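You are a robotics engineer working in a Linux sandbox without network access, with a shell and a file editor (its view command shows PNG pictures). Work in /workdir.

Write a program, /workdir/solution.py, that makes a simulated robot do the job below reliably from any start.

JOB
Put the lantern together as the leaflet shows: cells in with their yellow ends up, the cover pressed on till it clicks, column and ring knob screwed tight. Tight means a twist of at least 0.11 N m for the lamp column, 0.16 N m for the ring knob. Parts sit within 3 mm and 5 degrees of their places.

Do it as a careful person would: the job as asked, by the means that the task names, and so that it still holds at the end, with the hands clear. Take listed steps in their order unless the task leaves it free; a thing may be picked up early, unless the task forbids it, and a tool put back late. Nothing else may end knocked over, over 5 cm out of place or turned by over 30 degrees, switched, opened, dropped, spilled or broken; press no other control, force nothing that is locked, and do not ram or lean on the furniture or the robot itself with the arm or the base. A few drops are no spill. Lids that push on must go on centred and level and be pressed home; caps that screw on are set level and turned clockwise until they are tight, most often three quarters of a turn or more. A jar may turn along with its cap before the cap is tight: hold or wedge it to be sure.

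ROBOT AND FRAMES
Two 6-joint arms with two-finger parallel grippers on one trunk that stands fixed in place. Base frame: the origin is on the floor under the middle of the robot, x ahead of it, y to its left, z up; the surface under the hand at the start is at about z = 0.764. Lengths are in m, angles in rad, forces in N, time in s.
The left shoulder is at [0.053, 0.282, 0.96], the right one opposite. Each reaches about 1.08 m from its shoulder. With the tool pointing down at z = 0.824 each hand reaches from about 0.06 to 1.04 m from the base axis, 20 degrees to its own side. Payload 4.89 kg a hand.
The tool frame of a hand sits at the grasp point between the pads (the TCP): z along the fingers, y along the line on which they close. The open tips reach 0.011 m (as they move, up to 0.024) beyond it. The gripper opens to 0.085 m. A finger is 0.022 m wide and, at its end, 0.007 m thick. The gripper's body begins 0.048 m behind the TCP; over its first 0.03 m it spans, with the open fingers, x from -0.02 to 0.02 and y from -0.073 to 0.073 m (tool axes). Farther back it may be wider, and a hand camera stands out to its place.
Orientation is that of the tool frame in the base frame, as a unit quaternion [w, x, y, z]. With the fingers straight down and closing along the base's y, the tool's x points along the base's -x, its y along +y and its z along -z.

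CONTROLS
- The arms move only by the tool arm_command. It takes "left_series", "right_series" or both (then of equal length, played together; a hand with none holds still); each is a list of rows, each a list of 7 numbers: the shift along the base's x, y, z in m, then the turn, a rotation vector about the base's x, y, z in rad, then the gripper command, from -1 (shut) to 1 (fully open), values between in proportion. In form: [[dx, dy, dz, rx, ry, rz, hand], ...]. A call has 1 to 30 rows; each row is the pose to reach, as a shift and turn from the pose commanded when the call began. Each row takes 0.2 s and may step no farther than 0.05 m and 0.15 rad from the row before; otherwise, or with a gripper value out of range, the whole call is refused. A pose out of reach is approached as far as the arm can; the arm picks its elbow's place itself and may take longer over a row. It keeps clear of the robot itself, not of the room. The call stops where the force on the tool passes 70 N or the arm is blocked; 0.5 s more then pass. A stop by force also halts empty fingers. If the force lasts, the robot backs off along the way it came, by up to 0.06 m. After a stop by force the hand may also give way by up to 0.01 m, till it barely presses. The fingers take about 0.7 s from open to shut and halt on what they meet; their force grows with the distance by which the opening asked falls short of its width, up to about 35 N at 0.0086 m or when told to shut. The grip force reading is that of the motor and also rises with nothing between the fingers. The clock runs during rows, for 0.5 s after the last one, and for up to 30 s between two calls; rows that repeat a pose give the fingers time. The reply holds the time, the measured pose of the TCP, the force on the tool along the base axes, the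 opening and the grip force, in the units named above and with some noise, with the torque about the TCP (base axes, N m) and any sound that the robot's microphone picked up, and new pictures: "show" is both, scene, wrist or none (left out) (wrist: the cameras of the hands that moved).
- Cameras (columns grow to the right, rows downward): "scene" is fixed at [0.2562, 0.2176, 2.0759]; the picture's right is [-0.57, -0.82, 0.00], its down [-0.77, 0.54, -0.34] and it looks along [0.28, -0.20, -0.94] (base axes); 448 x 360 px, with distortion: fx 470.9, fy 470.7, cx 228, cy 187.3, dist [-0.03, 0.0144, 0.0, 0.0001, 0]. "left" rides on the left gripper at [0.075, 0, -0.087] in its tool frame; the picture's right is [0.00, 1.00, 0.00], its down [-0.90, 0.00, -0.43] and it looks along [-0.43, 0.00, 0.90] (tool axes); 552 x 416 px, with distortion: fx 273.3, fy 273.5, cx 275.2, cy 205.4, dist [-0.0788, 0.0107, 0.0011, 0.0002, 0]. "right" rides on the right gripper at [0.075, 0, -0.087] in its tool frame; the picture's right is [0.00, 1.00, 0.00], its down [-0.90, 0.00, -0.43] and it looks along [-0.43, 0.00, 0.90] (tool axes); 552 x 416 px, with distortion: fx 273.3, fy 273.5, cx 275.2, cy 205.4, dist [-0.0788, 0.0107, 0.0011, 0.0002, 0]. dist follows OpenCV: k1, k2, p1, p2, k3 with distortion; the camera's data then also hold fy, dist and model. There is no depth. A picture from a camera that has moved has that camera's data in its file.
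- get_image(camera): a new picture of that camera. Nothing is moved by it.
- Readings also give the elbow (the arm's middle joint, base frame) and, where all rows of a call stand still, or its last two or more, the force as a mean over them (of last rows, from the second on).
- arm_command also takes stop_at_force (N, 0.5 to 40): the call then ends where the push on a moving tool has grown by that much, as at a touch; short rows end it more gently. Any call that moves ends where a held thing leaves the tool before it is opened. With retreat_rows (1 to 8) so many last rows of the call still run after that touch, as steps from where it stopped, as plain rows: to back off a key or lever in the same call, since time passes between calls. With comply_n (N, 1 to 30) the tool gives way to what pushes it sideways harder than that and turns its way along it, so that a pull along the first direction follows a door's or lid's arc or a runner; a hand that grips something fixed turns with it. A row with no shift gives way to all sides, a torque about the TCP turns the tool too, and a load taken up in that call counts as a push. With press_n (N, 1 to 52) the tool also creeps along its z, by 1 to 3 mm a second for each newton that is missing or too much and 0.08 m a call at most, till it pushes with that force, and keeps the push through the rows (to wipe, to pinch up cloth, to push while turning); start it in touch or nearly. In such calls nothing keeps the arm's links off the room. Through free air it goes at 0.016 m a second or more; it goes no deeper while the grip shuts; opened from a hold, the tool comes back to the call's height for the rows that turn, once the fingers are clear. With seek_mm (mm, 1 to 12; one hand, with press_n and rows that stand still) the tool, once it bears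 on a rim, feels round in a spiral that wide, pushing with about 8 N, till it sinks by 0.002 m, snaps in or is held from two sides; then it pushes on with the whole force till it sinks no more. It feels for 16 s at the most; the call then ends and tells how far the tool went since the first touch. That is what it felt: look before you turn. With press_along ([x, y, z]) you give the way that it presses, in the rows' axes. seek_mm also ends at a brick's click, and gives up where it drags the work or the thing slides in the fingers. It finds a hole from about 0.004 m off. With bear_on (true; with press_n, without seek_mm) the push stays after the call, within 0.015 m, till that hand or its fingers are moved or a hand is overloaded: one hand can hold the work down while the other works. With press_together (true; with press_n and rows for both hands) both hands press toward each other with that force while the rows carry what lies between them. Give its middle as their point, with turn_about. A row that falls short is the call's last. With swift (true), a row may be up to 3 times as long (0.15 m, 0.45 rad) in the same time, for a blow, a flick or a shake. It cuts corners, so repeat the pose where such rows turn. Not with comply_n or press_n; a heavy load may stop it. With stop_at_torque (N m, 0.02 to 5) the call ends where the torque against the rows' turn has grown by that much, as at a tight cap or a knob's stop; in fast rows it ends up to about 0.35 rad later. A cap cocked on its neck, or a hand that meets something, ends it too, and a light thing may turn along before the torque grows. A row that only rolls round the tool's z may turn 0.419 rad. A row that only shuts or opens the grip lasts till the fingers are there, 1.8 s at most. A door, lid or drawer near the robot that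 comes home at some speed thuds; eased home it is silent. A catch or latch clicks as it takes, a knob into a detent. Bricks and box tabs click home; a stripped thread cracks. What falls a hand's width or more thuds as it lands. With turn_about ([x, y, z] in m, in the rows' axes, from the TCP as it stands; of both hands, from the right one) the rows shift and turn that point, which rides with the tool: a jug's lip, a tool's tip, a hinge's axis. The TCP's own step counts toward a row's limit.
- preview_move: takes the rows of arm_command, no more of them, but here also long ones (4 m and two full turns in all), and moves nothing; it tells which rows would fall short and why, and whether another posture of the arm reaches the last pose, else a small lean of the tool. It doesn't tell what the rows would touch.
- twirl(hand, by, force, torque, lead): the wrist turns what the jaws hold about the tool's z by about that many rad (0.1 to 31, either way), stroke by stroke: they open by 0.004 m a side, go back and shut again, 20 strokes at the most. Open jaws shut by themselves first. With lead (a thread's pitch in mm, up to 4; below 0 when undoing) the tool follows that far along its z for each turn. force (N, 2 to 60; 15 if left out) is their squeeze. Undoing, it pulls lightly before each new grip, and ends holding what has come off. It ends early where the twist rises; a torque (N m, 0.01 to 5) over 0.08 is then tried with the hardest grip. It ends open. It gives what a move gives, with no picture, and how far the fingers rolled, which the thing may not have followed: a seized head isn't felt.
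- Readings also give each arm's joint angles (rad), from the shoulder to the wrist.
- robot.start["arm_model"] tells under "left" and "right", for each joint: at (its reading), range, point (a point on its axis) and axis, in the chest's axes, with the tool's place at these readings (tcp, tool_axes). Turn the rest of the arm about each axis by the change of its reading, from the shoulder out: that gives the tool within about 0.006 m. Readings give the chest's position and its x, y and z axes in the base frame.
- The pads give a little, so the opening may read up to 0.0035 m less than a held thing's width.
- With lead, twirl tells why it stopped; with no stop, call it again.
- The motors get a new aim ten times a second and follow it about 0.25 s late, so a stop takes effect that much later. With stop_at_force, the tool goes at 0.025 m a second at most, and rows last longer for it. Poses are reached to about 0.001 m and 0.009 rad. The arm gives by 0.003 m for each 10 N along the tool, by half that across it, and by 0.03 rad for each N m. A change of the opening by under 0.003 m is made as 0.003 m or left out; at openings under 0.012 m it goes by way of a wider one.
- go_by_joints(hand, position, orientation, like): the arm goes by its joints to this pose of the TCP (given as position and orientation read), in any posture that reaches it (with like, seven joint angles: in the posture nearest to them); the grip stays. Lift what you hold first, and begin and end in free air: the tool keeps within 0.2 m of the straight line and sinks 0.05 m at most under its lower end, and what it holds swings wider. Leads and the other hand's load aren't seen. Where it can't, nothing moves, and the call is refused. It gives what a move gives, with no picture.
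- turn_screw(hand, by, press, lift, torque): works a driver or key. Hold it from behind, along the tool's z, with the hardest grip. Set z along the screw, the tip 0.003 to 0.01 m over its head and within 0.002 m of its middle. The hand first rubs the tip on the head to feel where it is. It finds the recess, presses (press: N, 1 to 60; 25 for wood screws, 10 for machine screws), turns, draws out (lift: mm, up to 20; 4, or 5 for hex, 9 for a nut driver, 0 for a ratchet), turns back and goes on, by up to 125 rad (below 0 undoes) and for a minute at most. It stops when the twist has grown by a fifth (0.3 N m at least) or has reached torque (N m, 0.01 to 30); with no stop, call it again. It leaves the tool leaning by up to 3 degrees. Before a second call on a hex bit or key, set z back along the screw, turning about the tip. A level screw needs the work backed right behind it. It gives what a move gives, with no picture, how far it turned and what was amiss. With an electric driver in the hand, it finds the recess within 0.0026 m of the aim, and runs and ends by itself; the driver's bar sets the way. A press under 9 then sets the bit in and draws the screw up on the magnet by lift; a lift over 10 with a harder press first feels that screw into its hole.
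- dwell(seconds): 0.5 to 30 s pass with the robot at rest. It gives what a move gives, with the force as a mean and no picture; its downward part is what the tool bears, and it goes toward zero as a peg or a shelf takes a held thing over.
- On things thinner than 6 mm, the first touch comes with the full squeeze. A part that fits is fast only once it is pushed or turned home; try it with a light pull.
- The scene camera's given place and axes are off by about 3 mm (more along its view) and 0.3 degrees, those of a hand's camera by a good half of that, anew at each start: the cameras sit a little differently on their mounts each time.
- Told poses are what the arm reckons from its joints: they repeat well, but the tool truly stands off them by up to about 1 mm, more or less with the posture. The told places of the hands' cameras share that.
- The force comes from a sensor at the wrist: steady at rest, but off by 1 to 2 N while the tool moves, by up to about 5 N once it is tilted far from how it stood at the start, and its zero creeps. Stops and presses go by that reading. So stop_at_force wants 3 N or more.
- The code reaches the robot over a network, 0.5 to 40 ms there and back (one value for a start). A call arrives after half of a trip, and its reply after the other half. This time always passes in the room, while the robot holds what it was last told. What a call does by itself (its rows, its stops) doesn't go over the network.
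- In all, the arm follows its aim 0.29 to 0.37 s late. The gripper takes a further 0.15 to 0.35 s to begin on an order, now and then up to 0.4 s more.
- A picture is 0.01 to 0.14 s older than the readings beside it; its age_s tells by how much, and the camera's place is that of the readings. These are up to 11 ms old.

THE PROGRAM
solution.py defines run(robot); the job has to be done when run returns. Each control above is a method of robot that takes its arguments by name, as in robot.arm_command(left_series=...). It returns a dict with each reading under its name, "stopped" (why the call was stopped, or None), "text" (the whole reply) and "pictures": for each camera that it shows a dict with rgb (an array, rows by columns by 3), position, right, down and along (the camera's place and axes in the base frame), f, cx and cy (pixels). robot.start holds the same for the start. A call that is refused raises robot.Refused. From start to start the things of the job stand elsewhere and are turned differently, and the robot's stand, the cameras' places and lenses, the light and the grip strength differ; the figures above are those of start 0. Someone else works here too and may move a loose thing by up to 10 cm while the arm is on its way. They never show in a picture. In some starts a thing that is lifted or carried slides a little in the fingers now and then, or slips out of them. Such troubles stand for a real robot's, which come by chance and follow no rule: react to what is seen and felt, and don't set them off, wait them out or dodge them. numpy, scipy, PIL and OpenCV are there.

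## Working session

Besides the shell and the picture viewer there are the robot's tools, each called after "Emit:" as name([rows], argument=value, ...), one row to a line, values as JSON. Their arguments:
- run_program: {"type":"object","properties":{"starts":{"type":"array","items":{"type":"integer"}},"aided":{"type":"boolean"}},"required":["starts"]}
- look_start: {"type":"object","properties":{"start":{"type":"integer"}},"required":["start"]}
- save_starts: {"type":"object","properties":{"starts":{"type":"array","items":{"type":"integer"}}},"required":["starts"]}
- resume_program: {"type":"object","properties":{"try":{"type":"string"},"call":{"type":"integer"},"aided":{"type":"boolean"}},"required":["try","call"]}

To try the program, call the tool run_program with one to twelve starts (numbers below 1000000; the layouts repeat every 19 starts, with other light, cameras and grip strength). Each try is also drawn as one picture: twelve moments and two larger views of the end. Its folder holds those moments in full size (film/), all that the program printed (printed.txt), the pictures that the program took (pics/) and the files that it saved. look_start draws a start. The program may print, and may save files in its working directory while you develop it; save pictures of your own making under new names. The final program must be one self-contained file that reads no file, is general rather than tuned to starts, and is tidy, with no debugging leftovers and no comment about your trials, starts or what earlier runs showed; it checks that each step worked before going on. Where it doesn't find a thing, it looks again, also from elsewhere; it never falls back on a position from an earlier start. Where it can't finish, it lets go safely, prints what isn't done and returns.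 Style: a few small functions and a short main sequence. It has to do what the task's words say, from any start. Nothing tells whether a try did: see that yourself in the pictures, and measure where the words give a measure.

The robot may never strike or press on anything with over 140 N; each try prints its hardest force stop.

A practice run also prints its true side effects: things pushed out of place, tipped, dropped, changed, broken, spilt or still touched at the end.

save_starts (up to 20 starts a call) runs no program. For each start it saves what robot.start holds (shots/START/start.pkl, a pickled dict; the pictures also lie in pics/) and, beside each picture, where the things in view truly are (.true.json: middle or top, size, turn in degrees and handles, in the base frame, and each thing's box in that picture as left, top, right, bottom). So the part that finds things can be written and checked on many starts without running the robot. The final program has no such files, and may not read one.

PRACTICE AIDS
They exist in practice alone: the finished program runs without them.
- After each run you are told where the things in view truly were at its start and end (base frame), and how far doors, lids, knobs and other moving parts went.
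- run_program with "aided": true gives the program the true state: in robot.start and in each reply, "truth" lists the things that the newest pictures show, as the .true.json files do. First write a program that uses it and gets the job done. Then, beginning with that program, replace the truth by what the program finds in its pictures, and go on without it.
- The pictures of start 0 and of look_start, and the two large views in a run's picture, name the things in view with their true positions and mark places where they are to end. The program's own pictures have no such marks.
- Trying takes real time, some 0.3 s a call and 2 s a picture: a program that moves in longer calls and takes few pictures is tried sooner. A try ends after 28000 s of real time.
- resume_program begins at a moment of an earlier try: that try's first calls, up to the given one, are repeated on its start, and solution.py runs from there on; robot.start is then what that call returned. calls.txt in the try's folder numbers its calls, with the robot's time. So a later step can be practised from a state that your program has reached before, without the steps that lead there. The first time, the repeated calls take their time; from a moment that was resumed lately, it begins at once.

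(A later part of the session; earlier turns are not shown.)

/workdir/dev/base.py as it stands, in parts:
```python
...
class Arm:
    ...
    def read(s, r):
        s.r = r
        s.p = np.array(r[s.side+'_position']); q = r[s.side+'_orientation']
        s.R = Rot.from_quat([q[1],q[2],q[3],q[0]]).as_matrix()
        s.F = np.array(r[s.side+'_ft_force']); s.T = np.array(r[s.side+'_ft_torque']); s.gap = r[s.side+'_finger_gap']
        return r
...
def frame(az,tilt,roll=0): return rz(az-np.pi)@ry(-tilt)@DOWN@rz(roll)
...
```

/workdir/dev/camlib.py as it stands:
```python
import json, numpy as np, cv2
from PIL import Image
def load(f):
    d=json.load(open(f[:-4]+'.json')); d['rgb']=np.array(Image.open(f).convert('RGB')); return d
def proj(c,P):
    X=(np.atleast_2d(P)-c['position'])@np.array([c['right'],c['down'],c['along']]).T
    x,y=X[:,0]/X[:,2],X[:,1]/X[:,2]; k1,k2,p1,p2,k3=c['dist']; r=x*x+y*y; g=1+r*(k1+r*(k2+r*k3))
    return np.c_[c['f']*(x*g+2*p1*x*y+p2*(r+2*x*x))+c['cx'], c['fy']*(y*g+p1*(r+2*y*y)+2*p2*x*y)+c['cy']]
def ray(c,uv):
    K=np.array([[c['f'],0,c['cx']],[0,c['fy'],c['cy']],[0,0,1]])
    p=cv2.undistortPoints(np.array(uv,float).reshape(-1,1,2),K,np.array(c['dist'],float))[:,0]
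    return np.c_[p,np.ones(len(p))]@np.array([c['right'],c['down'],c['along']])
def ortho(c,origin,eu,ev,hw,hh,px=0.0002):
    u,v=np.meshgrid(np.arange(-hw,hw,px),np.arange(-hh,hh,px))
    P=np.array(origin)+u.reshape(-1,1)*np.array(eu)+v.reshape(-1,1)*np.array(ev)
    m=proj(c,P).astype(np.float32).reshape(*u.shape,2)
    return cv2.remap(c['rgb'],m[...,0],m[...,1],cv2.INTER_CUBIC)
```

View /workdir/tmp/a.png

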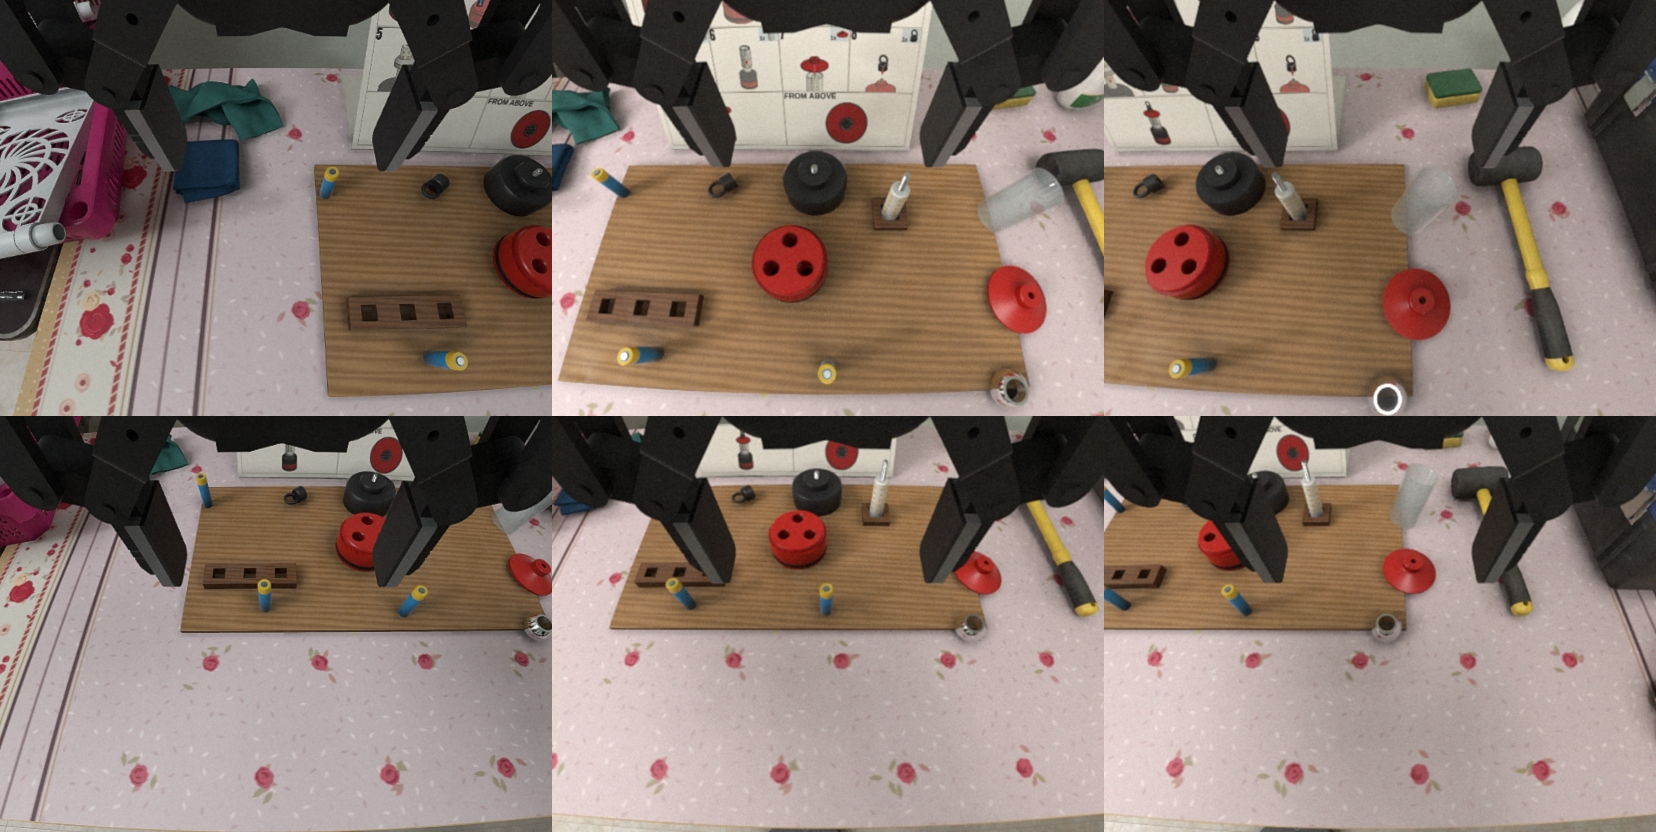

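```bash
cd /workdir; python3 - <<'E'
import pickle,numpy as np,cv2,json,sys
sys.path.insert(0,'dev')
from camlib import *
d,T=pickle.load(open('runs/013_start2/data.pkl','rb'))
d2,T=pickle.load(open('runs/013_start13/data.pkl','rb'))
ims=[d[5][2]['rgb'],d2[3][2]['rgb'],load('shots/17/pics/000_right.png')['rgb']]
rows=[]
for im in ims:
    im=im[:300]
    l=np.log(cv2.GaussianBlur(im.astype(np.float32),(0,0),1.2)+8)
    a=l[...,0]-l[...,1]; b=l[...,2]-l[...,1]
    g=lambda x,lo,hi: np.repeat(np.clip((x-lo)/(hi-lo)*255,0,255).astype(np.uint8)[...,None],3,2)
    rows.append(np.hstack([im,g(a,-0.1,0.4),g(b,-0.6,0.1)])[::-1,::-1])
Image.fromarray(np.vstack(rows)).resize((1242,675)).save('tmp/a.png')
for s in range(19):
  o=''
  for c in ('left','right'):
    im=load(f'shots/{s}/pics/000_{c}.png')['rgb'][:240]
    l=np.log(cv2.GaussianBlur(im.astype(np.float32),(0,0),1.2)+8)
    a=l[...,0]-l[...,1]; b=l[...,2]-l[...,1]; L=l.mean(2)
    w=(b<-0.25)&(a>0.1)&(a<0.6); k=(b>-0.2)&(a<0.3)&(L>4.4)
    o+=' | wood %.2f %.2f %.2f cloth %.2f %.2f %.2f'%(*(np.median(x[w]) for x in (a,b,L)),*(np.median(x[k]) for x in (a,b,L)))
  if s%2: print(s,o)
E
```

```text
1  | wood 0.24 -0.36 4.41 cloth 0.06 -0.01 5.15 | wood 0.25 -0.36 4.62 cloth 0.07 -0.03 5.21
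3  | wood 0.27 -0.35 4.58 cloth 0.09 -0.01 5.27 | wood 0.17 -0.29 4.53 cloth 0.00 0.04 5.11
5  | wood 0.27 -0.36 4.58 cloth 0.09 -0.02 5.26 | wood 0.25 -0.34 4.69 cloth 0.09 -0.02 5.16
7  | wood 0.27 -0.37 4.56 cloth 0.09 -0.03 5.30 | wood 0.27 -0.36 4.48 cloth 0.09 -0.03 5.07
9  | wood 0.26 -0.35 4.76 cloth 0.09 -0.01 5.36 | wood 0.24 -0.79 4.60 cloth 0.05 -0.05 4.95
11  | wood 0.24 -0.34 4.58 cloth 0.07 -0.00 5.25 | wood 0.30 -0.39 4.59 cloth 0.13 -0.06 5.09
13  | wood 0.28 -0.39 4.48 cloth 0.11 -0.04 5.22 | wood 0.28 -0.38 4.55 cloth 0.10 -0.04 5.07
15  | wood 0.28 -0.39 4.60 cloth 0.10 -0.04 5.32 | wood 0.27 -0.37 4.51 cloth 0.09 -0.04 5.05
17  | wood 0.27 -0.35 4.53 cloth 0.10 -0.01 5.22 | wood 0.26 -0.35 4.50 cloth 0.09 -0.02 5.16
```

View /workdir/tmp/a.png

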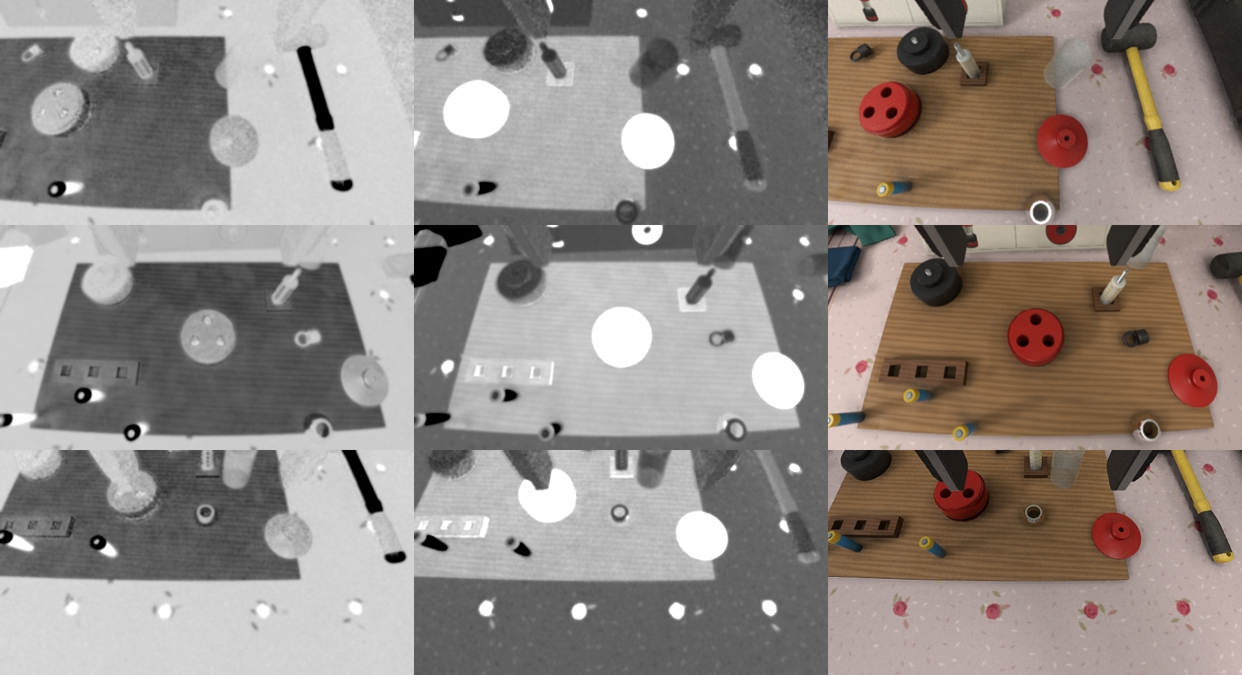

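```bash
cd /workdir; mkdir -p src; cat > src/1_shapes.py <<'E'
"""Assembles the camping lantern: cells, cover, column, cone, globe, hood, ring knob."""
import itertools
from dataclasses import dataclass, replace

import cv2
import numpy as np
from scipy.ndimage import maximum_filter
from scipy.spatial.transform import Rotation

# ---------------------------------------------------------------- geometry

UP = np.array([0.0, 0.0, 1.0])
DOWN = np.diag([-1.0, 1.0, -1.0])
TABLE_Z = 0.764
BOARD_Z = TABLE_Z + 0.008
BOARD_HALF = np.array([0.165, 0.3])


def unit(v):
    return v / (np.linalg.norm(v, axis=-1, keepdims=True) + 1e-12)


def turn(rotvec):
    return cv2.Rodrigues(np.array(rotvec, float))[0]


def heading(angle):
    return np.array([np.cos(angle), np.sin(angle), 0.0])


def swing(a, b):
    """The smallest rotation that takes direction a to direction b."""
    return turn(unit(np.cross(a, b)) * np.arccos(np.clip(a @ b, -1, 1)))


@dataclass
class Pose:
    p: np.ndarray
    R: np.ndarray

    def __matmul__(self, other):
        return Pose(self.p + self.R @ other.p, self.R @ other.R)

    def inverse(self):
        return Pose(-self.R.T @ self.p, self.R.T)

    def world(self, points):
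        return np.asarray(points) @ self.R.T + self.p

    def local(self, points):
        return (np.asarray(points) - self.p) @ self.R

    def shifted(self, shift):
        return Pose(self.p + shift, self.R)

    @property
    def axis(self):
        return self.R[:, 2]


def upright(xy, z, yaw=0.0):
    return Pose(np.array([xy[0], xy[1], z]), turn(UP * yaw))


# ---------------------------------------------------------------- the parts

class Shape:
    """A body of revolution, given in mm as (radius, height) from the foot up."""

    def __init__(self, name, colour, profile, rims, bore=0.0, holes=(), ring=None, clear=False):
        self.name, self.colour, self.clear = name, colour, clear
        self.profile, self.rims = np.array(profile) / 1000, np.array(rims) / 1000
        self.bore, self.holes = bore / 1000, np.array(holes) / 1000
        self.ring = None if ring is None else np.array(ring) / 1000
        self.radius, self.length = self.profile.max(axis=0)
        if ring:
            self.length = self.ring.sum()


SOCKETS = [25 * heading(k * 2 * np.pi / 3)[:2] for k in range(3)]
BASE = Shape("base", "red", [(48, 0), (48, 40), (45, 40), (45, 46), (43, 48)],
             [(48, 4), (48, 9), (48, 40), (44, 47.5)], holes=[(*s, 48, 10) for s in SOCKETS])
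CELL = Shape("cell", "blue", [(9, 0), (9, 64)], [(9, 0), (9, 52), (9, 64), (5, 64)])
COVER = Shape("cover", "dark", [(48, 0), (48, 36.5), (24.3, 37), (24.3, 48), (4, 49), (4, 61)],
              [(48, 0), (48, 36.5), (24.3, 37), (24.3, 48), (4, 49), (4, 60)])
COLUMN = Shape("column", "pale", [(12, 0), (12, 78), (10, 80), (4, 80), (4, 114)],
               [(12, 0), (11, 79), (4, 80), (4, 113)])
CONE = Shape("cone", "pale", [(21.5, 0), (21.5, 9), (15.6, 18)],
             [(21.5, 0), (15.6, 18), (12.6, 18), (12.6, 0)], bore=12.6)
GLOBE = Shape("globe", "pale", [(28, 0), (28, 95)], [(28, 0), (28, 95), (25.5, 95)], bore=25.5, clear=True)
HOOD = Shape("hood", "red", [(45, 0), (45, 2), (16, 16), (16, 26)],
             [(45, 0), (45, 2), (16, 16), (16, 26), (4.6, 26)])
KNOB = Shape("knob", "dark", [(13.8, 0), (13.8, 20)], [(13.8, 0), (13.8, 20), (4.5, 0)], ring=(29.5, 12.5, 3))


@dataclass(eq=False)
class Part:
    shape: Shape
    pose: Pose
    score: float = 0.0

    @property
    def middle(self):
        return self.pose.p + self.pose.axis * self.shape.length / 2

    @property
    def lying(self):
        return abs(self.pose.axis[2]) < 0.7


def tip_depth(gap):
    """How far the fingertips reach beyond the TCP at this opening."""
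    return np.sqrt(0.0571 ** 2 - (gap / 2 - 0.0054) ** 2) - 0.0324


def gripper_boxes(gap):
    """Low and high corners of the gripper's boxes in the tool frame: pads, fingers, links, palm."""
    g, t = gap / 2, tip_depth(gap)
    sides = [((-0.011, g, t - 0.038), (0.011, g + 0.007, t)),
             ((-0.011, g + 0.006, t - 0.045), (0.011, g + 0.015, t - 0.007)),
             ((-0.019, g + 0.002, -0.06), (0.019, g + 0.03, t - 0.038))]
    boxes = [box for lo, hi in sides for box in ((lo, hi), ((lo[0], -hi[1], lo[2]), (hi[0], -lo[1], hi[2])))]
    wide = max(g + 0.031, 0.06)
    return np.array(boxes + [((-0.02, -wide, -0.095), (0.02, wide, -0.048))])


E
cat > src/2_vision.py <<'E'
# ---------------------------------------------------------------- pictures

ORIENTATIONS = 8


class View:
    """A hand camera's picture, with the places of the camera and of the gripper in it."""

    def __init__(self, picture, tool, gap):
        self.tool, self.gap, self.lens = tool, gap, picture
        axes = np.array([picture["right"], picture["down"], picture["along"]], float).T
        self.told = self.camera = Pose(np.array(picture["position"], float), axes)
        rgb = np.asarray(picture["rgb"], np.float32)
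        opponent = np.array([[2.2, -2.2, 0], [0, -1.3, 1.3], [1 / 3, 1 / 3, 1 / 3]], np.float32)
        self.image = cv2.GaussianBlur(rgb @ opponent.T, (0, 0), 0.7)
        self.colours = colour_maps(rgb)
        self.edges = edge_maps(self.image)

    def project(self, points, camera=None):
        q = (camera or self.camera).local(points)
        x, y = np.clip(q[:, :2] / np.maximum(q[:, 2:], 1e-3), -1.6, 1.6).T
        k1, k2, p1, p2, k3 = self.lens["dist"]
        r = x * x + y * y
        gain = 1 + r * (k1 + r * (k2 + r * k3))
        u = x * gain + 2 * p1 * x * y + p2 * (r + 2 * x * x)
        v = y * gain + p1 * (r + 2 * y * y) + 2 * p2 * x * y
        return np.c_[u * self.lens["f"] + self.lens["cx"], v * self.lens["fy"] + self.lens["cy"]]

    def on_plane(self, pixels, z):
        lens = self.lens
        matrix = np.array([[lens["f"], 0, lens["cx"]], [0, lens["fy"], lens["cy"]], [0, 0, 1]])
        flat = cv2.undistortPoints(np.array(pixels, float).reshape(-1, 1, 2), matrix, np.array(lens["dist"], float))
        rays = np.c_[flat[:, 0], np.ones(len(flat))] @ self.camera.R.T
        return self.camera.p + rays * ((z - self.camera.p[2]) / np.minimum(rays[:, 2:], -0.05))

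    def sees(self, points):
        """Which points lie in the picture and not behind the gripper."""
        pixels = self.project(points)
        seen = ((pixels > 5) & (pixels < np.array(self.image.shape[1::-1]) - 6)).all(axis=1)
        eye = self.tool.local(self.camera.p)
        rays = self.tool.local(points) - eye + 1e-9
        cuts = (gripper_boxes(self.gap)[:, :, None] - eye) / rays
        enter, leave = cuts.min(axis=1).max(axis=2), cuts.max(axis=1).min(axis=2)
        return seen & ~((enter < leave) & (enter < 1)).any(axis=0)


def colour_maps(rgb):
    """Masks of the parts' colours. Grey things are less red than both the wood and the cloth."""
    log = np.log(cv2.GaussianBlur(rgb, (0, 0), 1.0) + 8)
    red, blue, light = log[..., 0] - log[..., 1], log[..., 2] - log[..., 1], log.mean(axis=2)
    smooth = cv2.GaussianBlur(red, (0, 0), 1.0)
    around = cv2.morphologyEx(np.minimum(smooth, 0.35), cv2.MORPH_CLOSE, np.ones((1, 1)))
    around = cv2.medianBlur(np.clip(around * 400 + 100, 0, 255).astype(np.uint8), 121) / 400 - 0.25
    grey = (red > -0.25) & (blue > -0.5)
    dark = light < np.percentile(light[:len(light) * 6 // 10], 75) - 0.55
    return {"red": red > 0.8, "blue": (red < -0.25) & (blue > 0), "yellow": (blue < -0.7) & (red < 0.4),
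            "dark": grey & dark & (red < 0.17), "pale": grey & ~dark & (smooth < around - 0.035),
            "wood": (blue < -0.2) & (blue > -0.6) & (red > 0.12) & (red < 0.45)}


def edge_maps(image):
    """For each direction, how clearly an edge runs across it at each pixel (0 to 1)."""
    image = cv2.GaussianBlur(image, (0, 0), 0.7)
    level = cv2.GaussianBlur(image[..., 2], (0, 0), 2.5) + 30
    gx, gy = (cv2.Sobel(image, cv2.CV_32F, *d) / 8 for d in ((1, 0), (0, 1)))
    xx, xy, yy = ((a * b).sum(axis=2) / level ** 2 for a, b in ((gx, gx), (gx, gy), (gy, gy)))
    angles = np.arange(ORIENTATIONS) * np.pi / ORIENTATIONS
    across = np.sqrt(np.abs([xx * c * c + 2 * xy * c * s + yy * s * s
                             for c, s in zip(np.cos(angles).tolist(), np.sin(angles).tolist())]))
    excess = np.maximum(across - 1.5 * np.roll(across, ORIENTATIONS // 2, axis=0), 0)
    return (excess ** 2 / (excess ** 2 + 0.02 ** 2)).astype(np.float16)


def hidden_by(part, points, eye):
    """Which points a part hides from the eye."""
    shape = part.shape
    if shape.clear:
        return np.zeros(len(points), bool)
    start, size = part.pose.local(points), np.hypot(shape.radius, shape.length / 2)
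    rays = unit(part.pose.local(eye) - start)
    nearest = ((UP * shape.length / 2 - start) * rays).sum(axis=1)
    first, last = np.maximum(nearest - size, 0.001), np.maximum(nearest + size, 0.001)
    steps = first[:, None] + (last - first)[:, None] * np.linspace(0, 1, 28) ** 1.5
    q = start[:, None] + steps[..., None] * rays[:, None]
    r, h = np.hypot(q[..., 0], q[..., 1]), q[..., 2]
    wall = np.interp(h, shape.profile[:, 1], shape.profile[:, 0])
    return ((h > 3e-4) & (h < shape.profile[-1, 1] - 3e-4) & (r < wall - 3e-4) & (r > shape.bore + 3e-4)).any(axis=1)


def outline(shape, eye):
    """Points and tangents of the rims and silhouettes seen from the eye, in the part's frame."""
    points, tangents = [], []

    def ring_of(radius):
        a = np.linspace(0, 2 * np.pi, int(np.clip(radius * 2000, 12, 64)), endpoint=False)
        return np.c_[np.cos(a), np.sin(a), 0 * a], np.c_[-np.sin(a), np.cos(a), 0 * a]

    for x, y, h, r in [(0, 0, h, r) for r, h in shape.rims] + list(shape.holes):
        out, along = ring_of(r)
        points.append(out * r + [x, y, h])
        tangents.append(along)
    for (r0, h0), (r1, h1) in zip(shape.profile, shape.profile[1:]):
        if h1 - h0 < 0.005:
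            continue
        cosine = (r0 + (r1 - r0) / (h1 - h0) * (eye[2] - h0)) / (np.hypot(*eye[:2]) + 1e-9)
        for side in (-1, 1) if abs(cosine) < 1 else ():
            out = heading(np.arctan2(eye[1], eye[0]) + side * np.arccos(cosine))
            line = np.linspace(out * r0 + UP * h0, out * r1 + UP * h1, int((h1 - h0) / 0.003) + 2)[1:-1]
            points.append(line)
            tangents.append(np.tile(unit(out * (r1 - r0) + UP * (h1 - h0)), (len(line), 1)))
    if shape.ring is not None:
        h, r, tube = shape.ring
        out, along = (v[:, [0, 2, 1]] for v in ring_of(r))
        core = out * r + UP * h
        for side in (-1, 1):
            points.append(core + side * tube * unit(np.cross(along, core - eye)))
            tangents.append(along)
    return np.vstack(points), np.vstack(tangents)


def contour(view, part, others):
    """The visible outline: its points in the part's frame, their pixels and their normals."""
    points, tangents = outline(part.shape, part.pose.local(view.camera.p))
    world = part.pose.world(points)
    keep = view.sees(world)
    for other in [part, *others]:
        if keep.any():
            keep[keep] = ~hidden_by(other, world[keep], view.camera.p)
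    pixels = view.project(world[keep])
    along = unit(view.project(part.pose.world(points + tangents * 1e-4)[keep]) - pixels)
    return points[keep], pixels, along[:, ::-1] * [1, -1]


def nearest_edges(view, pixels, normals, reach):
    """For each pixel the offset along its normal to the likeliest edge, and that edge's strength."""
    offsets = np.arange(-reach - 1, reach + 1.01, 0.5)
    grid = (pixels[:, None] + offsets[:, None] * normals[:, None]).astype(np.float32)
    aside = (normals[:, None, ::-1] * [1, -1]).astype(np.float32)
    lines = sum(cv2.remap(view.image, grid + k * aside, None, cv2.INTER_CUBIC) for k in (-1, 0, 1)) / 3
    slope = np.linalg.norm(lines[:, 2:] - lines[:, :-2], axis=2) / (lines[..., 2].mean(axis=1, keepdims=True) + 30)
    before, here, after = slope[:, :-2], slope[:, 1:-1], slope[:, 2:]
    merit = (here > before) * (here >= after) * here / (here + 0.1) * np.exp(-(offsets[2:-2] / reach) ** 2)
    best = np.arange(len(pixels)), merit.argmax(axis=1)
    bend = np.minimum(before[best] + after[best] - 2 * here[best], -1e-6)
    offset = offsets[2:-2][best[1]] + np.clip(0.25 * (before[best] - after[best]) / bend, -0.25, 0.25)
    return offset, (merit[best] > 0) * here[best] ** 2 / (here[best] ** 2 + 0.05 ** 2)


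def adjust(model, sigma, views, others=(), reaches=(3, 2.5, 2, 1.5, 1.5)):
    """Fits parameters x to the pictures' edges; model(x) gives parts and a correction of the camera."""
    sigma, x = np.array(sigma, float), np.zeros(len(sigma))
    for reach in reaches:
        parts, fix = model(x)
        matches = []
        for view, (k, part) in itertools.product(views, enumerate(parts)):
            if fix is not None:
                view.camera = view.told @ fix
            points, pixels, normals = contour(view, part, [*others, *parts[:k], *parts[k + 1:]])
            if len(points):
                offset, strength = nearest_edges(view, pixels, normals, reach)
                matches.append((view, k, points, pixels + offset[:, None] * normals, normals, strength))
        if not matches:
            break

        def misfit(x):
            parts, fix = model(x)
            return np.concatenate([((view.project(parts[k].pose.world(points), fix and view.told @ fix) - edge)
                                    * normals).sum(axis=1) for view, k, points, edge, normals, _ in matches])

        error, strength = misfit(x), np.concatenate([m[-1] for m in matches])
        jacobian = np.array([(misfit(x + 0.01 * d) - error) / 0.01 for d in np.diag(sigma)]).T
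        step = np.zeros(len(x))
        for _ in range(5):
            weight = strength / (1 + ((error + jacobian @ step) / (0.3 * reach)) ** 2) ** 2
            step = -np.linalg.solve(jacobian.T * weight @ jacobian + np.eye(len(x)),
                                    jacobian.T @ (weight * error) + x / sigma)
        x = x + step * sigma
    return x


def moved(part, x, axes=np.eye(3), pivot=None):
    """The part shifted by x[:3] and tipped by x[3:6] in these axes, and spun about its own by x[6]."""
    pivot = part.middle if pivot is None else pivot
    tip = turn(axes @ x[3:6])
    return Part(part.shape, Pose(pivot + tip @ (part.pose.p - pivot) + axes @ x[:3], tip @ part.pose.R @ turn(UP * x[6])))


def support(part, views, others=()):
    """The share of the part's visible outline that lies on an edge, and how much of it is visible."""
    good, count = 0.0, 0
    for view in views:
        points, pixels, normals = contour(view, part, others)
        if len(points):
            offset, strength = nearest_edges(view, pixels, normals, 1.5)
            good, count = good + (strength * np.exp(-(offset / 0.8) ** 2)).sum(), count + len(points)
    return good / (count + 10), count


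E
cat > dev/lib.py <<'E'
import glob, pickle, json, sys, time
src=''.join(open(f).read() for f in sorted(glob.glob('/workdir/src/[0-9]*.py')))
exec(compile(src,'solution','exec'))
from PIL import Image
NAMES={'rechargeable cell':CELL,'lantern base':BASE,'battery cover':COVER,'lamp column':COLUMN,'reflector cone':CONE,'lantern globe':GLOBE,'lantern hood':HOOD,'ring knob':KNOB}
def true_part(t,board=None):
    s=NAMES[t['name']]; y=np.radians(t['yaw']); c=np.array(t['centre'])
    if t['tilt']>60: R=turn(UP*y)@turn([np.radians(t['tilt']),0,0])
    elif t['tilt']>2 and board is not None:
        d=c[:2]-board[:2]; k=np.argmax(np.abs(d)-BOARD_HALF); o=np.zeros(3); o[k]=np.sign(d[k])
        R=turn(np.cross(UP,o)*np.radians(t['tilt']))
    else: R=turn(UP*(y+(np.pi/2 if s is BASE else 0)))
    return Part(s,Pose(c-R[:,2]*t['size'][2]/2,R))
def draw(view,parts,others=(),scale=3,half=70,centre=None):
    im=cv2.resize(np.ascontiguousarray(view.lens['rgb']),None,fx=scale,fy=scale,interpolation=cv2.INTER_CUBIC)
    for p in parts:
        _,px,n=contour(view,p,[o for o in [*others,*parts] if o is not p])
        for u in px: cv2.circle(im,tuple(np.round((u+0.5)*scale-0.5).astype(int).tolist()),1,(0,255,0),-1)
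    if half is None: return im[::-1,::-1]
    c=view.project((parts[0].middle if centre is None else centre)[None])[0]*scale
    return cv2.getRectSubPix(im,(int(2*half*scale),)*2,tuple(c.tolist()))[::-1,::-1]
def sheet(ims,cols,f='/workdir/tmp/a.png'):
    ims=list(ims)+[np.zeros_like(ims[0])]*(-len(ims)%cols)
    Image.fromarray(np.vstack([np.hstack(ims[i:i+cols]) for i in range(0,len(ims),cols)])).save(f)
E
cat > dev/t1.py <<'E'
exec(open('/workdir/dev/lib.py').read())
ims=[]; out={}
for run in ('013_start0','013_start2','013_start13'):
    d,T=pickle.load(open(f'runs/{run}/data.pkl','rb'))
    board=np.array([t for t in T if 'board' in t['name']][0]['centre'])
    parts=[true_part(t,board) for t in T if t['name'] in NAMES]
    base=[p for p in parts if p.shape is BASE][0]
    for side in ('left','right'):
        t0=time.time()
        V=[View(x[2],Pose(x[4],x[5]),x[6]) for x in d if x[0]=='calib' and x[1]==side]; t1=time.time()
        m=lambda x:([moved(base,np.r_[x[:3],0,0,0,x[3]])],Pose(x[4:7],turn(x[7:10])))
        x=adjust(m,[0.005,0.005,0.002,0.1]+[0.002]*3+[0.005]*3,V,[p for p in parts if p is not base],(5,4,3,2,1.5,1.5))
        print(run,side,np.round(x*1000,2),support(m(x)[0][0],V),round(t1-t0,2),round(time.time()-t1,2))
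        if run=='013_start2' and side=='left': ims+=[draw(v,m(x)[0],half=75,scale=2) for v in V[::3]]
        fix=m(x)[1]; out[run,side]=fix
        C=[x for x in d if x[0] in NAMES and x[1]==side]
        for a,b in zip(C[::2],C[1::2]):
            V=[View(x[2],Pose(x[4],x[5]),x[6]) for x in (a,b)]
            for v in V: v.camera=v.told@fix
            p=min([p for p in parts if p.shape is NAMES[a[0]]],key=lambda p:np.linalg.norm(V[0].project(p.middle[None])-[275,205]))
            o=[q for q in parts if q is not p]
            x=adjust(lambda x:([moved(p,x)],None),[0.003]*3+[0.1]*3+[0.5],V,o)
            q=moved(p,x); print('   ',p.shape.name,np.round(x*1000,1),np.round(support(q,V,o),2))
            if run=='013_start2': ims.append(draw(V[0],[q],o,half=75,scale=2) if p.shape.radius>0.025 or p.shape is COLUMN else draw(V[0],[q],o,half=37.5,scale=4))
sheet(ims,4)
E
python3 dev/t1.py
```

```text
013_start0 left [-0.45 -0.54 -0.1  -5.68  0.38  0.49  0.16 -0.02 -0.5  -0.62] (np.float64(0.5622774152287202), 997) 0.26 0.15
    cell [-0.4 -0.3  1.3 -0.4 -1.7  0.1 17.6] [  0.7 184. ]
    cell [  0.6  -0.4  -0.    0.6  18.5 -10.5  33.5] [  0.6 160. ]
    cover [ -0.2  -0.5   1.   -5.6  -2.5  -0.4 -53.3] [  0.43 429.  ]
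013_start0 right [ 0.68 -0.03 -0.51 -0.94 -0.49  1.74 -2.65 -4.59  0.05  0.56] (np.float64(0.5637737900206262), 999) 0.21 0.15
    cell [ 2.   0.3 -0.8  0.5 26.1  3.8  7.1] [  0.69 156.  ]
    cone [  0.6  -0.2   0.1 -21.2 -21.7   0.2  27.3] [  0.62 184.  ]
    globe [ 6.000e-01  2.000e-01  8.000e-01 -1.000e-01 -6.300e+00  1.100e+00
  1.382e+02] [  0.47 450.  ]
    hood [ -0.2  -0.1  -1.2 -62.7  42.6  -0.4 -35.2] [  0.48 325.  ]
    column [  0.3   0.2   0.4  -2.2   1.5  -0.3 -37.2] [  0.6 251. ]
    knob [  1.3   0.8  -2.   21.9 -10.4  21.5 -49.3] [  0.44 194.  ]
013_start2 left [ 0.97  0.23  0.72 -4.75  1.45  0.67 -0.59 -0.73  2.61 -0.07] (np.float64(0.5744524757730892), 997) 0.22 0.14
    cell [  1.4   0.7   1.9  -1.1 -16.7   0.2  30.2] [  0.73 186.  ]
    cell [ 1.3  0.3  1.3 -4.8 -3.1 -0.1 -9.3] [  0.72 184.  ]
    knob [  1.4   0.   -0.   48.2  31.5  11.4 -96.1] [  0.5 195. ]
013_start2 right [-0.28 -0.21 -1.91 -4.16 -0.32 -1.24 -2.09  1.86  1.31  0.8 ] (np.float64(0.5526804781805786), 999) 0.24 0.16
    cell [-0.4 -0.2 -0.6 -0.3 -0.8 -0.  -1.6] [  0.69 184.  ]
    cone [-0.4 -0.2 -1.2  8.8  6.9  0.2 30.6] [  0.54 185.  ]
    globe [-1.2  0.2  0.5 -7.6 -0.3  0.3 45.1] [3.3e-01 4.5e+02]
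    hood [  -1.8    0.2    1.7  -15.7  -20.4   -3.9 -151.8] [  0.45 327.  ]
    cover [ 4.000e-01 -1.000e-01 -2.200e+00 -1.080e+01  2.290e+01  1.000e+00
  1.264e+02] [4.30e-01 4.34e+02]
    column [ -0.4  -0.3   1.5   4.9   3.6  -0.5 -67.5] [  0.56 252.  ]
013_start13 left [ 0.55 -0.27 -1.09 -0.7  -0.05 -0.38 -3.7   0.24 -0.23  0.24] (np.float64(0.5840441862931732), 1000) 0.24 0.19
    cell [  0.9  -0.2  -0.3  -9.3  -4.   -0.1 -18.2] [  0.72 184.  ]
    cell [  0.4  -0.3   0.4  -6.6   1.6  -0.1 -15.9] [  0.69 184.  ]
    cell [  0.6  -0.1   0.4  -3.1   2.1  -0.2 -21.9] [  0.66 184.  ]
    cover [ 0.4 -0.1  1.   0.6 -3.8  0.1 14.5] [  0.45 438.  ]
013_start13 right [-0.47  0.24 -1.66  0.5   0.78 -0.08 -0.9  -2.81  2.1   0.85] (np.float64(0.5451272602064258), 999) 0.21 0.17
    cone [ -0.4   0.   -0.7 -27.8 -11.2   0.1  17.3] [  0.58 184.  ]
    globe [ -0.8   0.2  -0.3  -2.8   9.9  -0.1 -80.9] [2.7e-01 4.5e+02]
    hood [  -2.2    0.7    3.2  -14.5  -22.7   -1.4 -175.5] [  0.5 327. ]
    column [ -0.4   0.2   1.4   1.8   4.6  -0.5 -65.9] [  0.59 252.  ]
    knob [  0.3  -0.3  -1.6  56.9   7.4  34.3 -60.3] [  0.48 198.  ]
```

View /workdir/tmp/a.png

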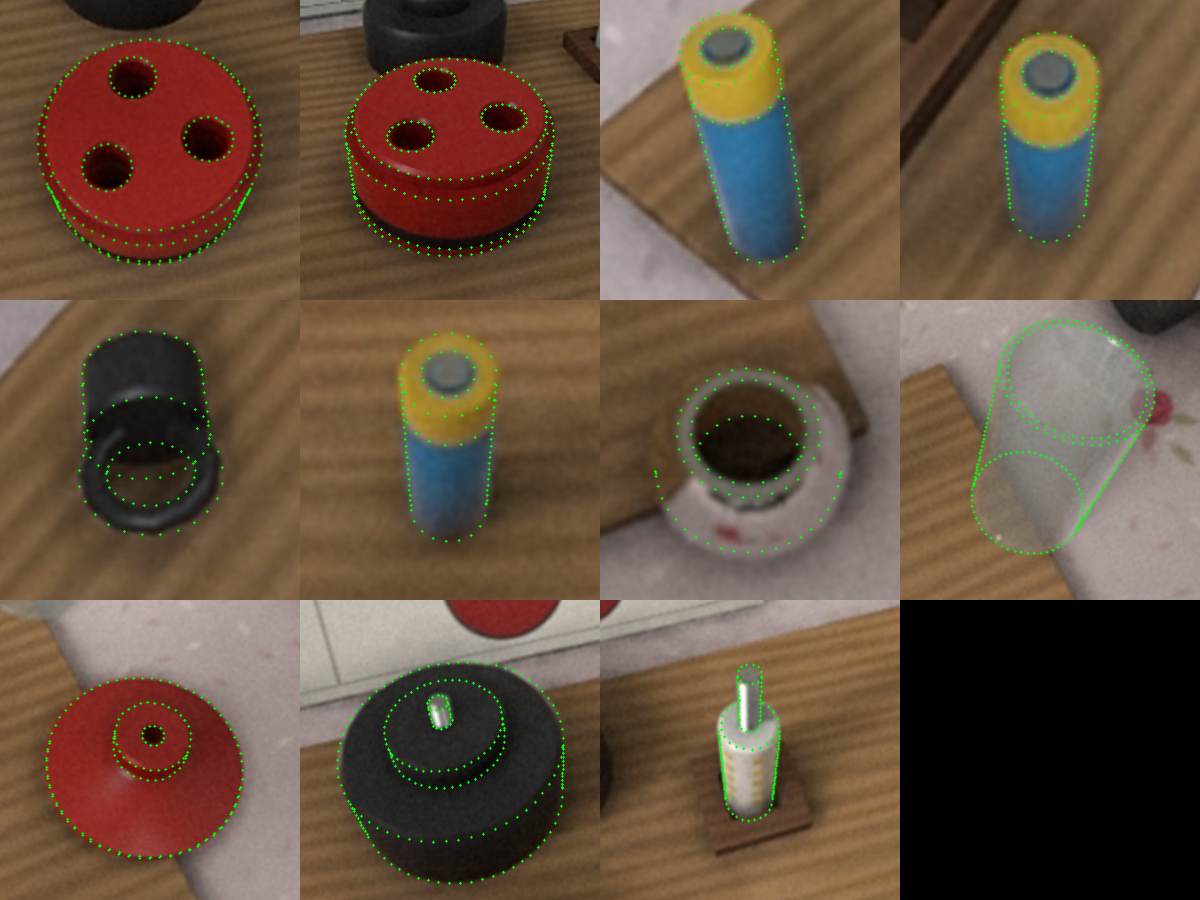

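```bash
cd /workdir; python3 - <<'E'
import re
s=open('src/1_shapes.py').read()
s=s.replace('''[(45, 0), (45, 2), (16, 16), (16, 26)],
             [(45, 0), (45, 2), (16, 16), (16, 26), (4.6, 26)])''','''[(25, 0), (25, 4), (45, 4), (45, 6), (16, 16), (16, 26)],
             [(45, 5), (16, 16), (16, 26), (4.6, 26)])''')
s=s.replace('[(48, 4), (48, 9), (48, 40), (44, 47.5)]','[(48, 6), (48, 12), (48, 40), (44, 47.5)]')
s=s.replace('[(21.5, 0), (15.6, 18), (12.6, 18), (12.6, 0)]','[(21.5, 0), (21.5, 9), (15.6, 18), (12.6, 18), (12.6, 0)]')
open('src/1_shapes.py','w').write(s)
E
cat > dev/bundle.py <<'E'
exec(open('/workdir/dev/lib.py').read())
sys.path.insert(0,'dev'); from camlib import load
obs=[]; inst=[]; cams={}
def toolof(c):
    y=np.array(c['right']); z=np.array(c['along'])*0.9021-np.array(c['down'])*0.4316; x=np.cross(y,z)
    return Pose(np.array(c['position'])-0.075*x+0.087*z,np.c_[x,y,z])
def addrun(run,T,pics):
    board=np.array([t for t in T if 'board' in t['name']][0]['centre'])
    parts=[(true_part(t,board),t['tilt']) for t in T if t['name'] in NAMES]
    i0=len(inst)
    for p,tl in parts: inst.append([p,np.zeros(7),np.array([5e-4]*2+[3e-4 if tl==0 else 1e-3]+[0.002 if tl==0 else 0.03]*2+[0.02,0.3])])
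    for side,pic,tool,gap in pics:
        v=View(pic,tool,gap); v.edges=v.colours=None; cams.setdefault((run,side),np.zeros(6))
        for k,(p,_) in enumerate(parts):
            u=v.project(p.middle[None])[0]
            if np.linalg.norm(p.middle-v.told.p)<0.3 and np.linalg.norm(u-[275,190])<190: obs.append((v,(run,side),i0+k,range(i0,i0+len(parts))))
for run in sys.argv[1:]:
    d,T=pickle.load(open(f'runs/{run}/data.pkl','rb'))
    addrun(run,T,[(x[1],x[2],Pose(x[4],x[5]),x[6]) for x in d if x[0]!='survey'])
T=json.load(open('shots/4/pics/000_scene.true.json'))['things']
addrun('003',T,[('left' if 'left' in f else 'right',load(f),toolof(load(f)),0.085) for f in sorted(glob.glob('runs/003_start4/pics/*.png')) if '000_' not in f])
shapes=list(NAMES.values()); ck=list(cams); print(len(obs))
def groups(s,pts):
    """parameter index and local displacement directions of each point"""
    r,h=np.hypot(pts[:,0],pts[:,1]),pts[:,2]; rad=unit(pts*[1,1,0]); out=[]; used=np.zeros(len(pts),bool)
    for j,(r0,h0) in enumerate(s.rims):
        m=(abs(r-r0)<1e-7)&(abs(h-h0)<1e-7); used|=m; out+=[((s.name,'rim',j,0),m,rad),((s.name,'rim',j,1),m,UP+0*rad)]
    for x,y,h0,r0 in s.holes:
        q=pts-[x,y,h0]; m=(abs(np.linalg.norm(q,axis=1)-r0)<1e-7); used|=m
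        out+=[((s.name,'hole',0,0),m,unit(q)),((s.name,'hole',0,1),m,UP+0*rad),((s.name,'hole',0,2),m,unit(np.array([x,y,0]))+0*rad)]
    if s.ring is not None:
        h0,r0,t0=s.ring; o=unit((pts-UP*h0)*[1,0,1]); q=pts-UP*h0-o*r0; m=abs(np.linalg.norm(q,axis=1)-t0)<1e-7; used|=m
        out+=[((s.name,'ring',0,0),m,UP+0*rad),((s.name,'ring',0,1),m,o),((s.name,'ring',0,2),m,unit(q))]
    for j,((r0,h0),(r1,h1)) in enumerate(zip(s.profile,s.profile[1:])):
        if h1-h0>=0.005: out.append(((s.name,'wall',j,0),~used&(h>h0)&(h<h1),rad))
    return out
keys=sorted({g[0] for s in shapes for g in groups(s,np.ones((1,3)))}); N0=len(inst)*7+len(ck)*6; N=N0+len(keys)
for it,reach in enumerate((4,4,3,3,2.5,2,2,1.5,1.5,1.5,1.5)):
    H=np.zeros((N,N)); g=np.zeros(N); W=np.zeros(N); C=np.zeros(N); E=[]
    cur=[moved(p,x) for p,x,_ in inst]
    for v,c,k,ks in obs:
        cx=cams[c]; fix=lambda y:v.told@Pose(y[:3],turn(y[3:])); v.camera=fix(cx); p=cur[k]
        pts,px,n=contour(v,p,[cur[j] for j in ks if j!=k])
        if len(pts)<20: continue
        off,st=nearest_edges(v,px,n,reach); w=st/(1+(off/(0.3*reach))**2)**2; J=np.zeros((len(pts),N)); e=1e-5; E.append((w*off**2).sum()/w.sum())
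        for j in range(7): J[:,k*7+j]=((v.project(moved(inst[k][0],inst[k][1]+e*np.eye(7)[j]).pose.world(pts))-px)*n).sum(1)/e
        for j in range(6): J[:,len(inst)*7+ck.index(c)*6+j]=((v.project(p.pose.world(pts),fix(cx+e*np.eye(6)[j]))-px)*n).sum(1)/e
        for key,m,dirs in groups(p.shape,pts):
            i=N0+keys.index(key); J[:,i]+=m*((v.project(p.pose.world(pts+e*dirs))-px)*n).sum(1)/e; W[i]+=(w*m).sum(); C[i]+=m.sum()
        nz=np.flatnonzero(J.any(0)); Jn=J[:,nz]; H[np.ix_(nz,nz)]+=Jn.T*w@Jn; g[nz]+=Jn.T@(w*off)
    sig=np.r_[np.concatenate([i[2] for i in inst]),np.tile([0.002]*3+[0.004]*3,len(ck)),np.full(len(keys),0.001)]
    x0=np.r_[np.concatenate([i[1] for i in inst]),np.concatenate([cams[c] for c in ck]),np.zeros(len(keys))]
    dx=np.linalg.solve(H+np.diag(sig**-2.),g-x0/sig**2)
    for k,i in enumerate(inst): i[1]+=dx[k*7:k*7+7]
    for k,c in enumerate(ck): cams[c]+=dx[len(inst)*7+k*6:][:6]
    for key,d in zip(keys,dx[N0:]):
        s=[s for s in shapes if s.name==key[0]][0]
        if key[1]=='rim': s.rims[key[2],key[3]]+=d
        if key[1]=='ring': s.ring[key[3]]+=d
        if key[1]=='wall': s.profile[key[2]:key[2]+2,0]+=d
        if key[1]=='hole':
            if key[3]==2: s.holes[:,:2]+=unit(s.holes[:,:2])*d
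            else: s.holes[:,3-key[3]]+=d
print('rms',np.sqrt(np.mean(E)))
for s in shapes:
    q=lambda kind,j:W[N0+keys.index((s.name,kind,j,0))]/(C[N0+keys.index((s.name,kind,j,0))]+1)
    print(s.name,'rims',' '.join('(%.1f,%.1f|%.2f)'%(*r*1000,q('rim',j)) for j,r in enumerate(s.rims)),'prof',np.round(s.profile*1000,1).tolist(),np.round(s.holes[:1]*1000,1),None if s.ring is None else np.round(s.ring*1000,1))
for c in ck: print(c,np.round(cams[c]*1000,1))
ims=[]
for s in shapes:
    o=[x for x in obs if inst[x[2]][0].shape is s and x[1][0]=='003']; o.sort(key=lambda x:np.linalg.norm(x[0].project(cur[x[2]].middle[None])-[275,205])-100*x[0].told.axis[2])
    v,c,k,ks=o[0]; sc=2 if s.radius>0.025 or s is COLUMN else 3 if s is CELL else 4
    ims.append(draw(v,[cur[k]],scale=sc,half=180/sc))
sheet(ims,4)
E
python3 dev/bundle.py 013_start0 013_start2 013_start13
```

```text
182
rms 0.25268775990363074
cell rims (9.0,1.3|0.39) (9.1,52.5|0.46) (8.8,64.1|0.40) (5.0,64.3|0.54) prof [[9.0, 0.0], [9.0, 64.0]] [] None
base rims (46.6,5.1|0.00) (47.8,15.8|0.47) (47.8,39.7|0.39) (43.4,46.7|0.28) prof [[47.7, 0.0], [47.7, 40.0], [43.3, 40.0], [43.3, 46.0], [43.0, 48.0]] [[24.   0.  48.   9.8]] None
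cover rims (47.6,0.7|0.49) (47.6,34.1|0.18) (24.7,38.3|0.37) (24.7,48.2|0.22) (3.9,50.4|0.44) (4.0,60.6|0.39) prof [[47.6, 0.0], [47.6, 36.5], [24.7, 37.0], [24.7, 48.0], [4.0, 49.0], [4.0, 61.0]] [] None
column rims (12.0,2.7|0.24) (11.9,79.0|0.32) (3.9,80.6|0.37) (3.1,114.2|0.32) prof [[12.1, 0.0], [12.1, 78.0], [10.0, 80.0], [3.9, 80.0], [3.9, 114.0]] [] None
cone rims (22.5,4.0|0.25) (22.5,8.7|0.22) (15.5,18.1|0.57) (12.2,18.1|0.67) (12.4,1.3|0.52) prof [[22.4, 0.0], [22.2, 9.0], [15.4, 18.0]] [] None
globe rims (27.7,0.5|0.20) (27.9,95.3|0.23) (26.5,96.6|0.12) prof [[27.8, 0.0], [27.8, 95.0]] [] None
hood rims (46.0,2.2|0.65) (16.0,15.1|0.35) (15.6,24.2|0.38) (4.4,25.9|0.64) prof [[25.0, 0.0], [25.0, 4.0], [45.0, 4.0], [45.0, 6.0], [15.6, 16.0], [15.6, 26.0]] [] None
knob rims (13.3,0.4|0.51) (13.7,19.5|0.11) (4.9,0.1|0.45) prof [[13.2, 0.0], [13.2, 20.0]] [] [28.6 12.1  2.8]
('013_start0', 'left') [ 0.   0.4  1.7 -0.2  1.9 -1.3]
('013_start0', 'right') [-1.5  1.7 -1.9 -3.5  4.2 -1.9]
('013_start2', 'left') [ 0.4 -0.2  1.   0.8  3.3  3.3]
('013_start2', 'right') [-0.1 -0.1 -1.3  4.2  0.6 -1.6]
('013_start13', 'left') [-1.2 -0.5 -2.8  0.5  3.6  0.3]
('013_start13', 'right') [ 0.7  0.5 -0.4 -1.8  1.6  3.1]
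('003', 'right') [ 0.7  1.3  1.3 -1.   0.4 -0.5]
('003', 'left') [ 0.3 -0.9  1.  -1.8  1.6 -2.2]
```

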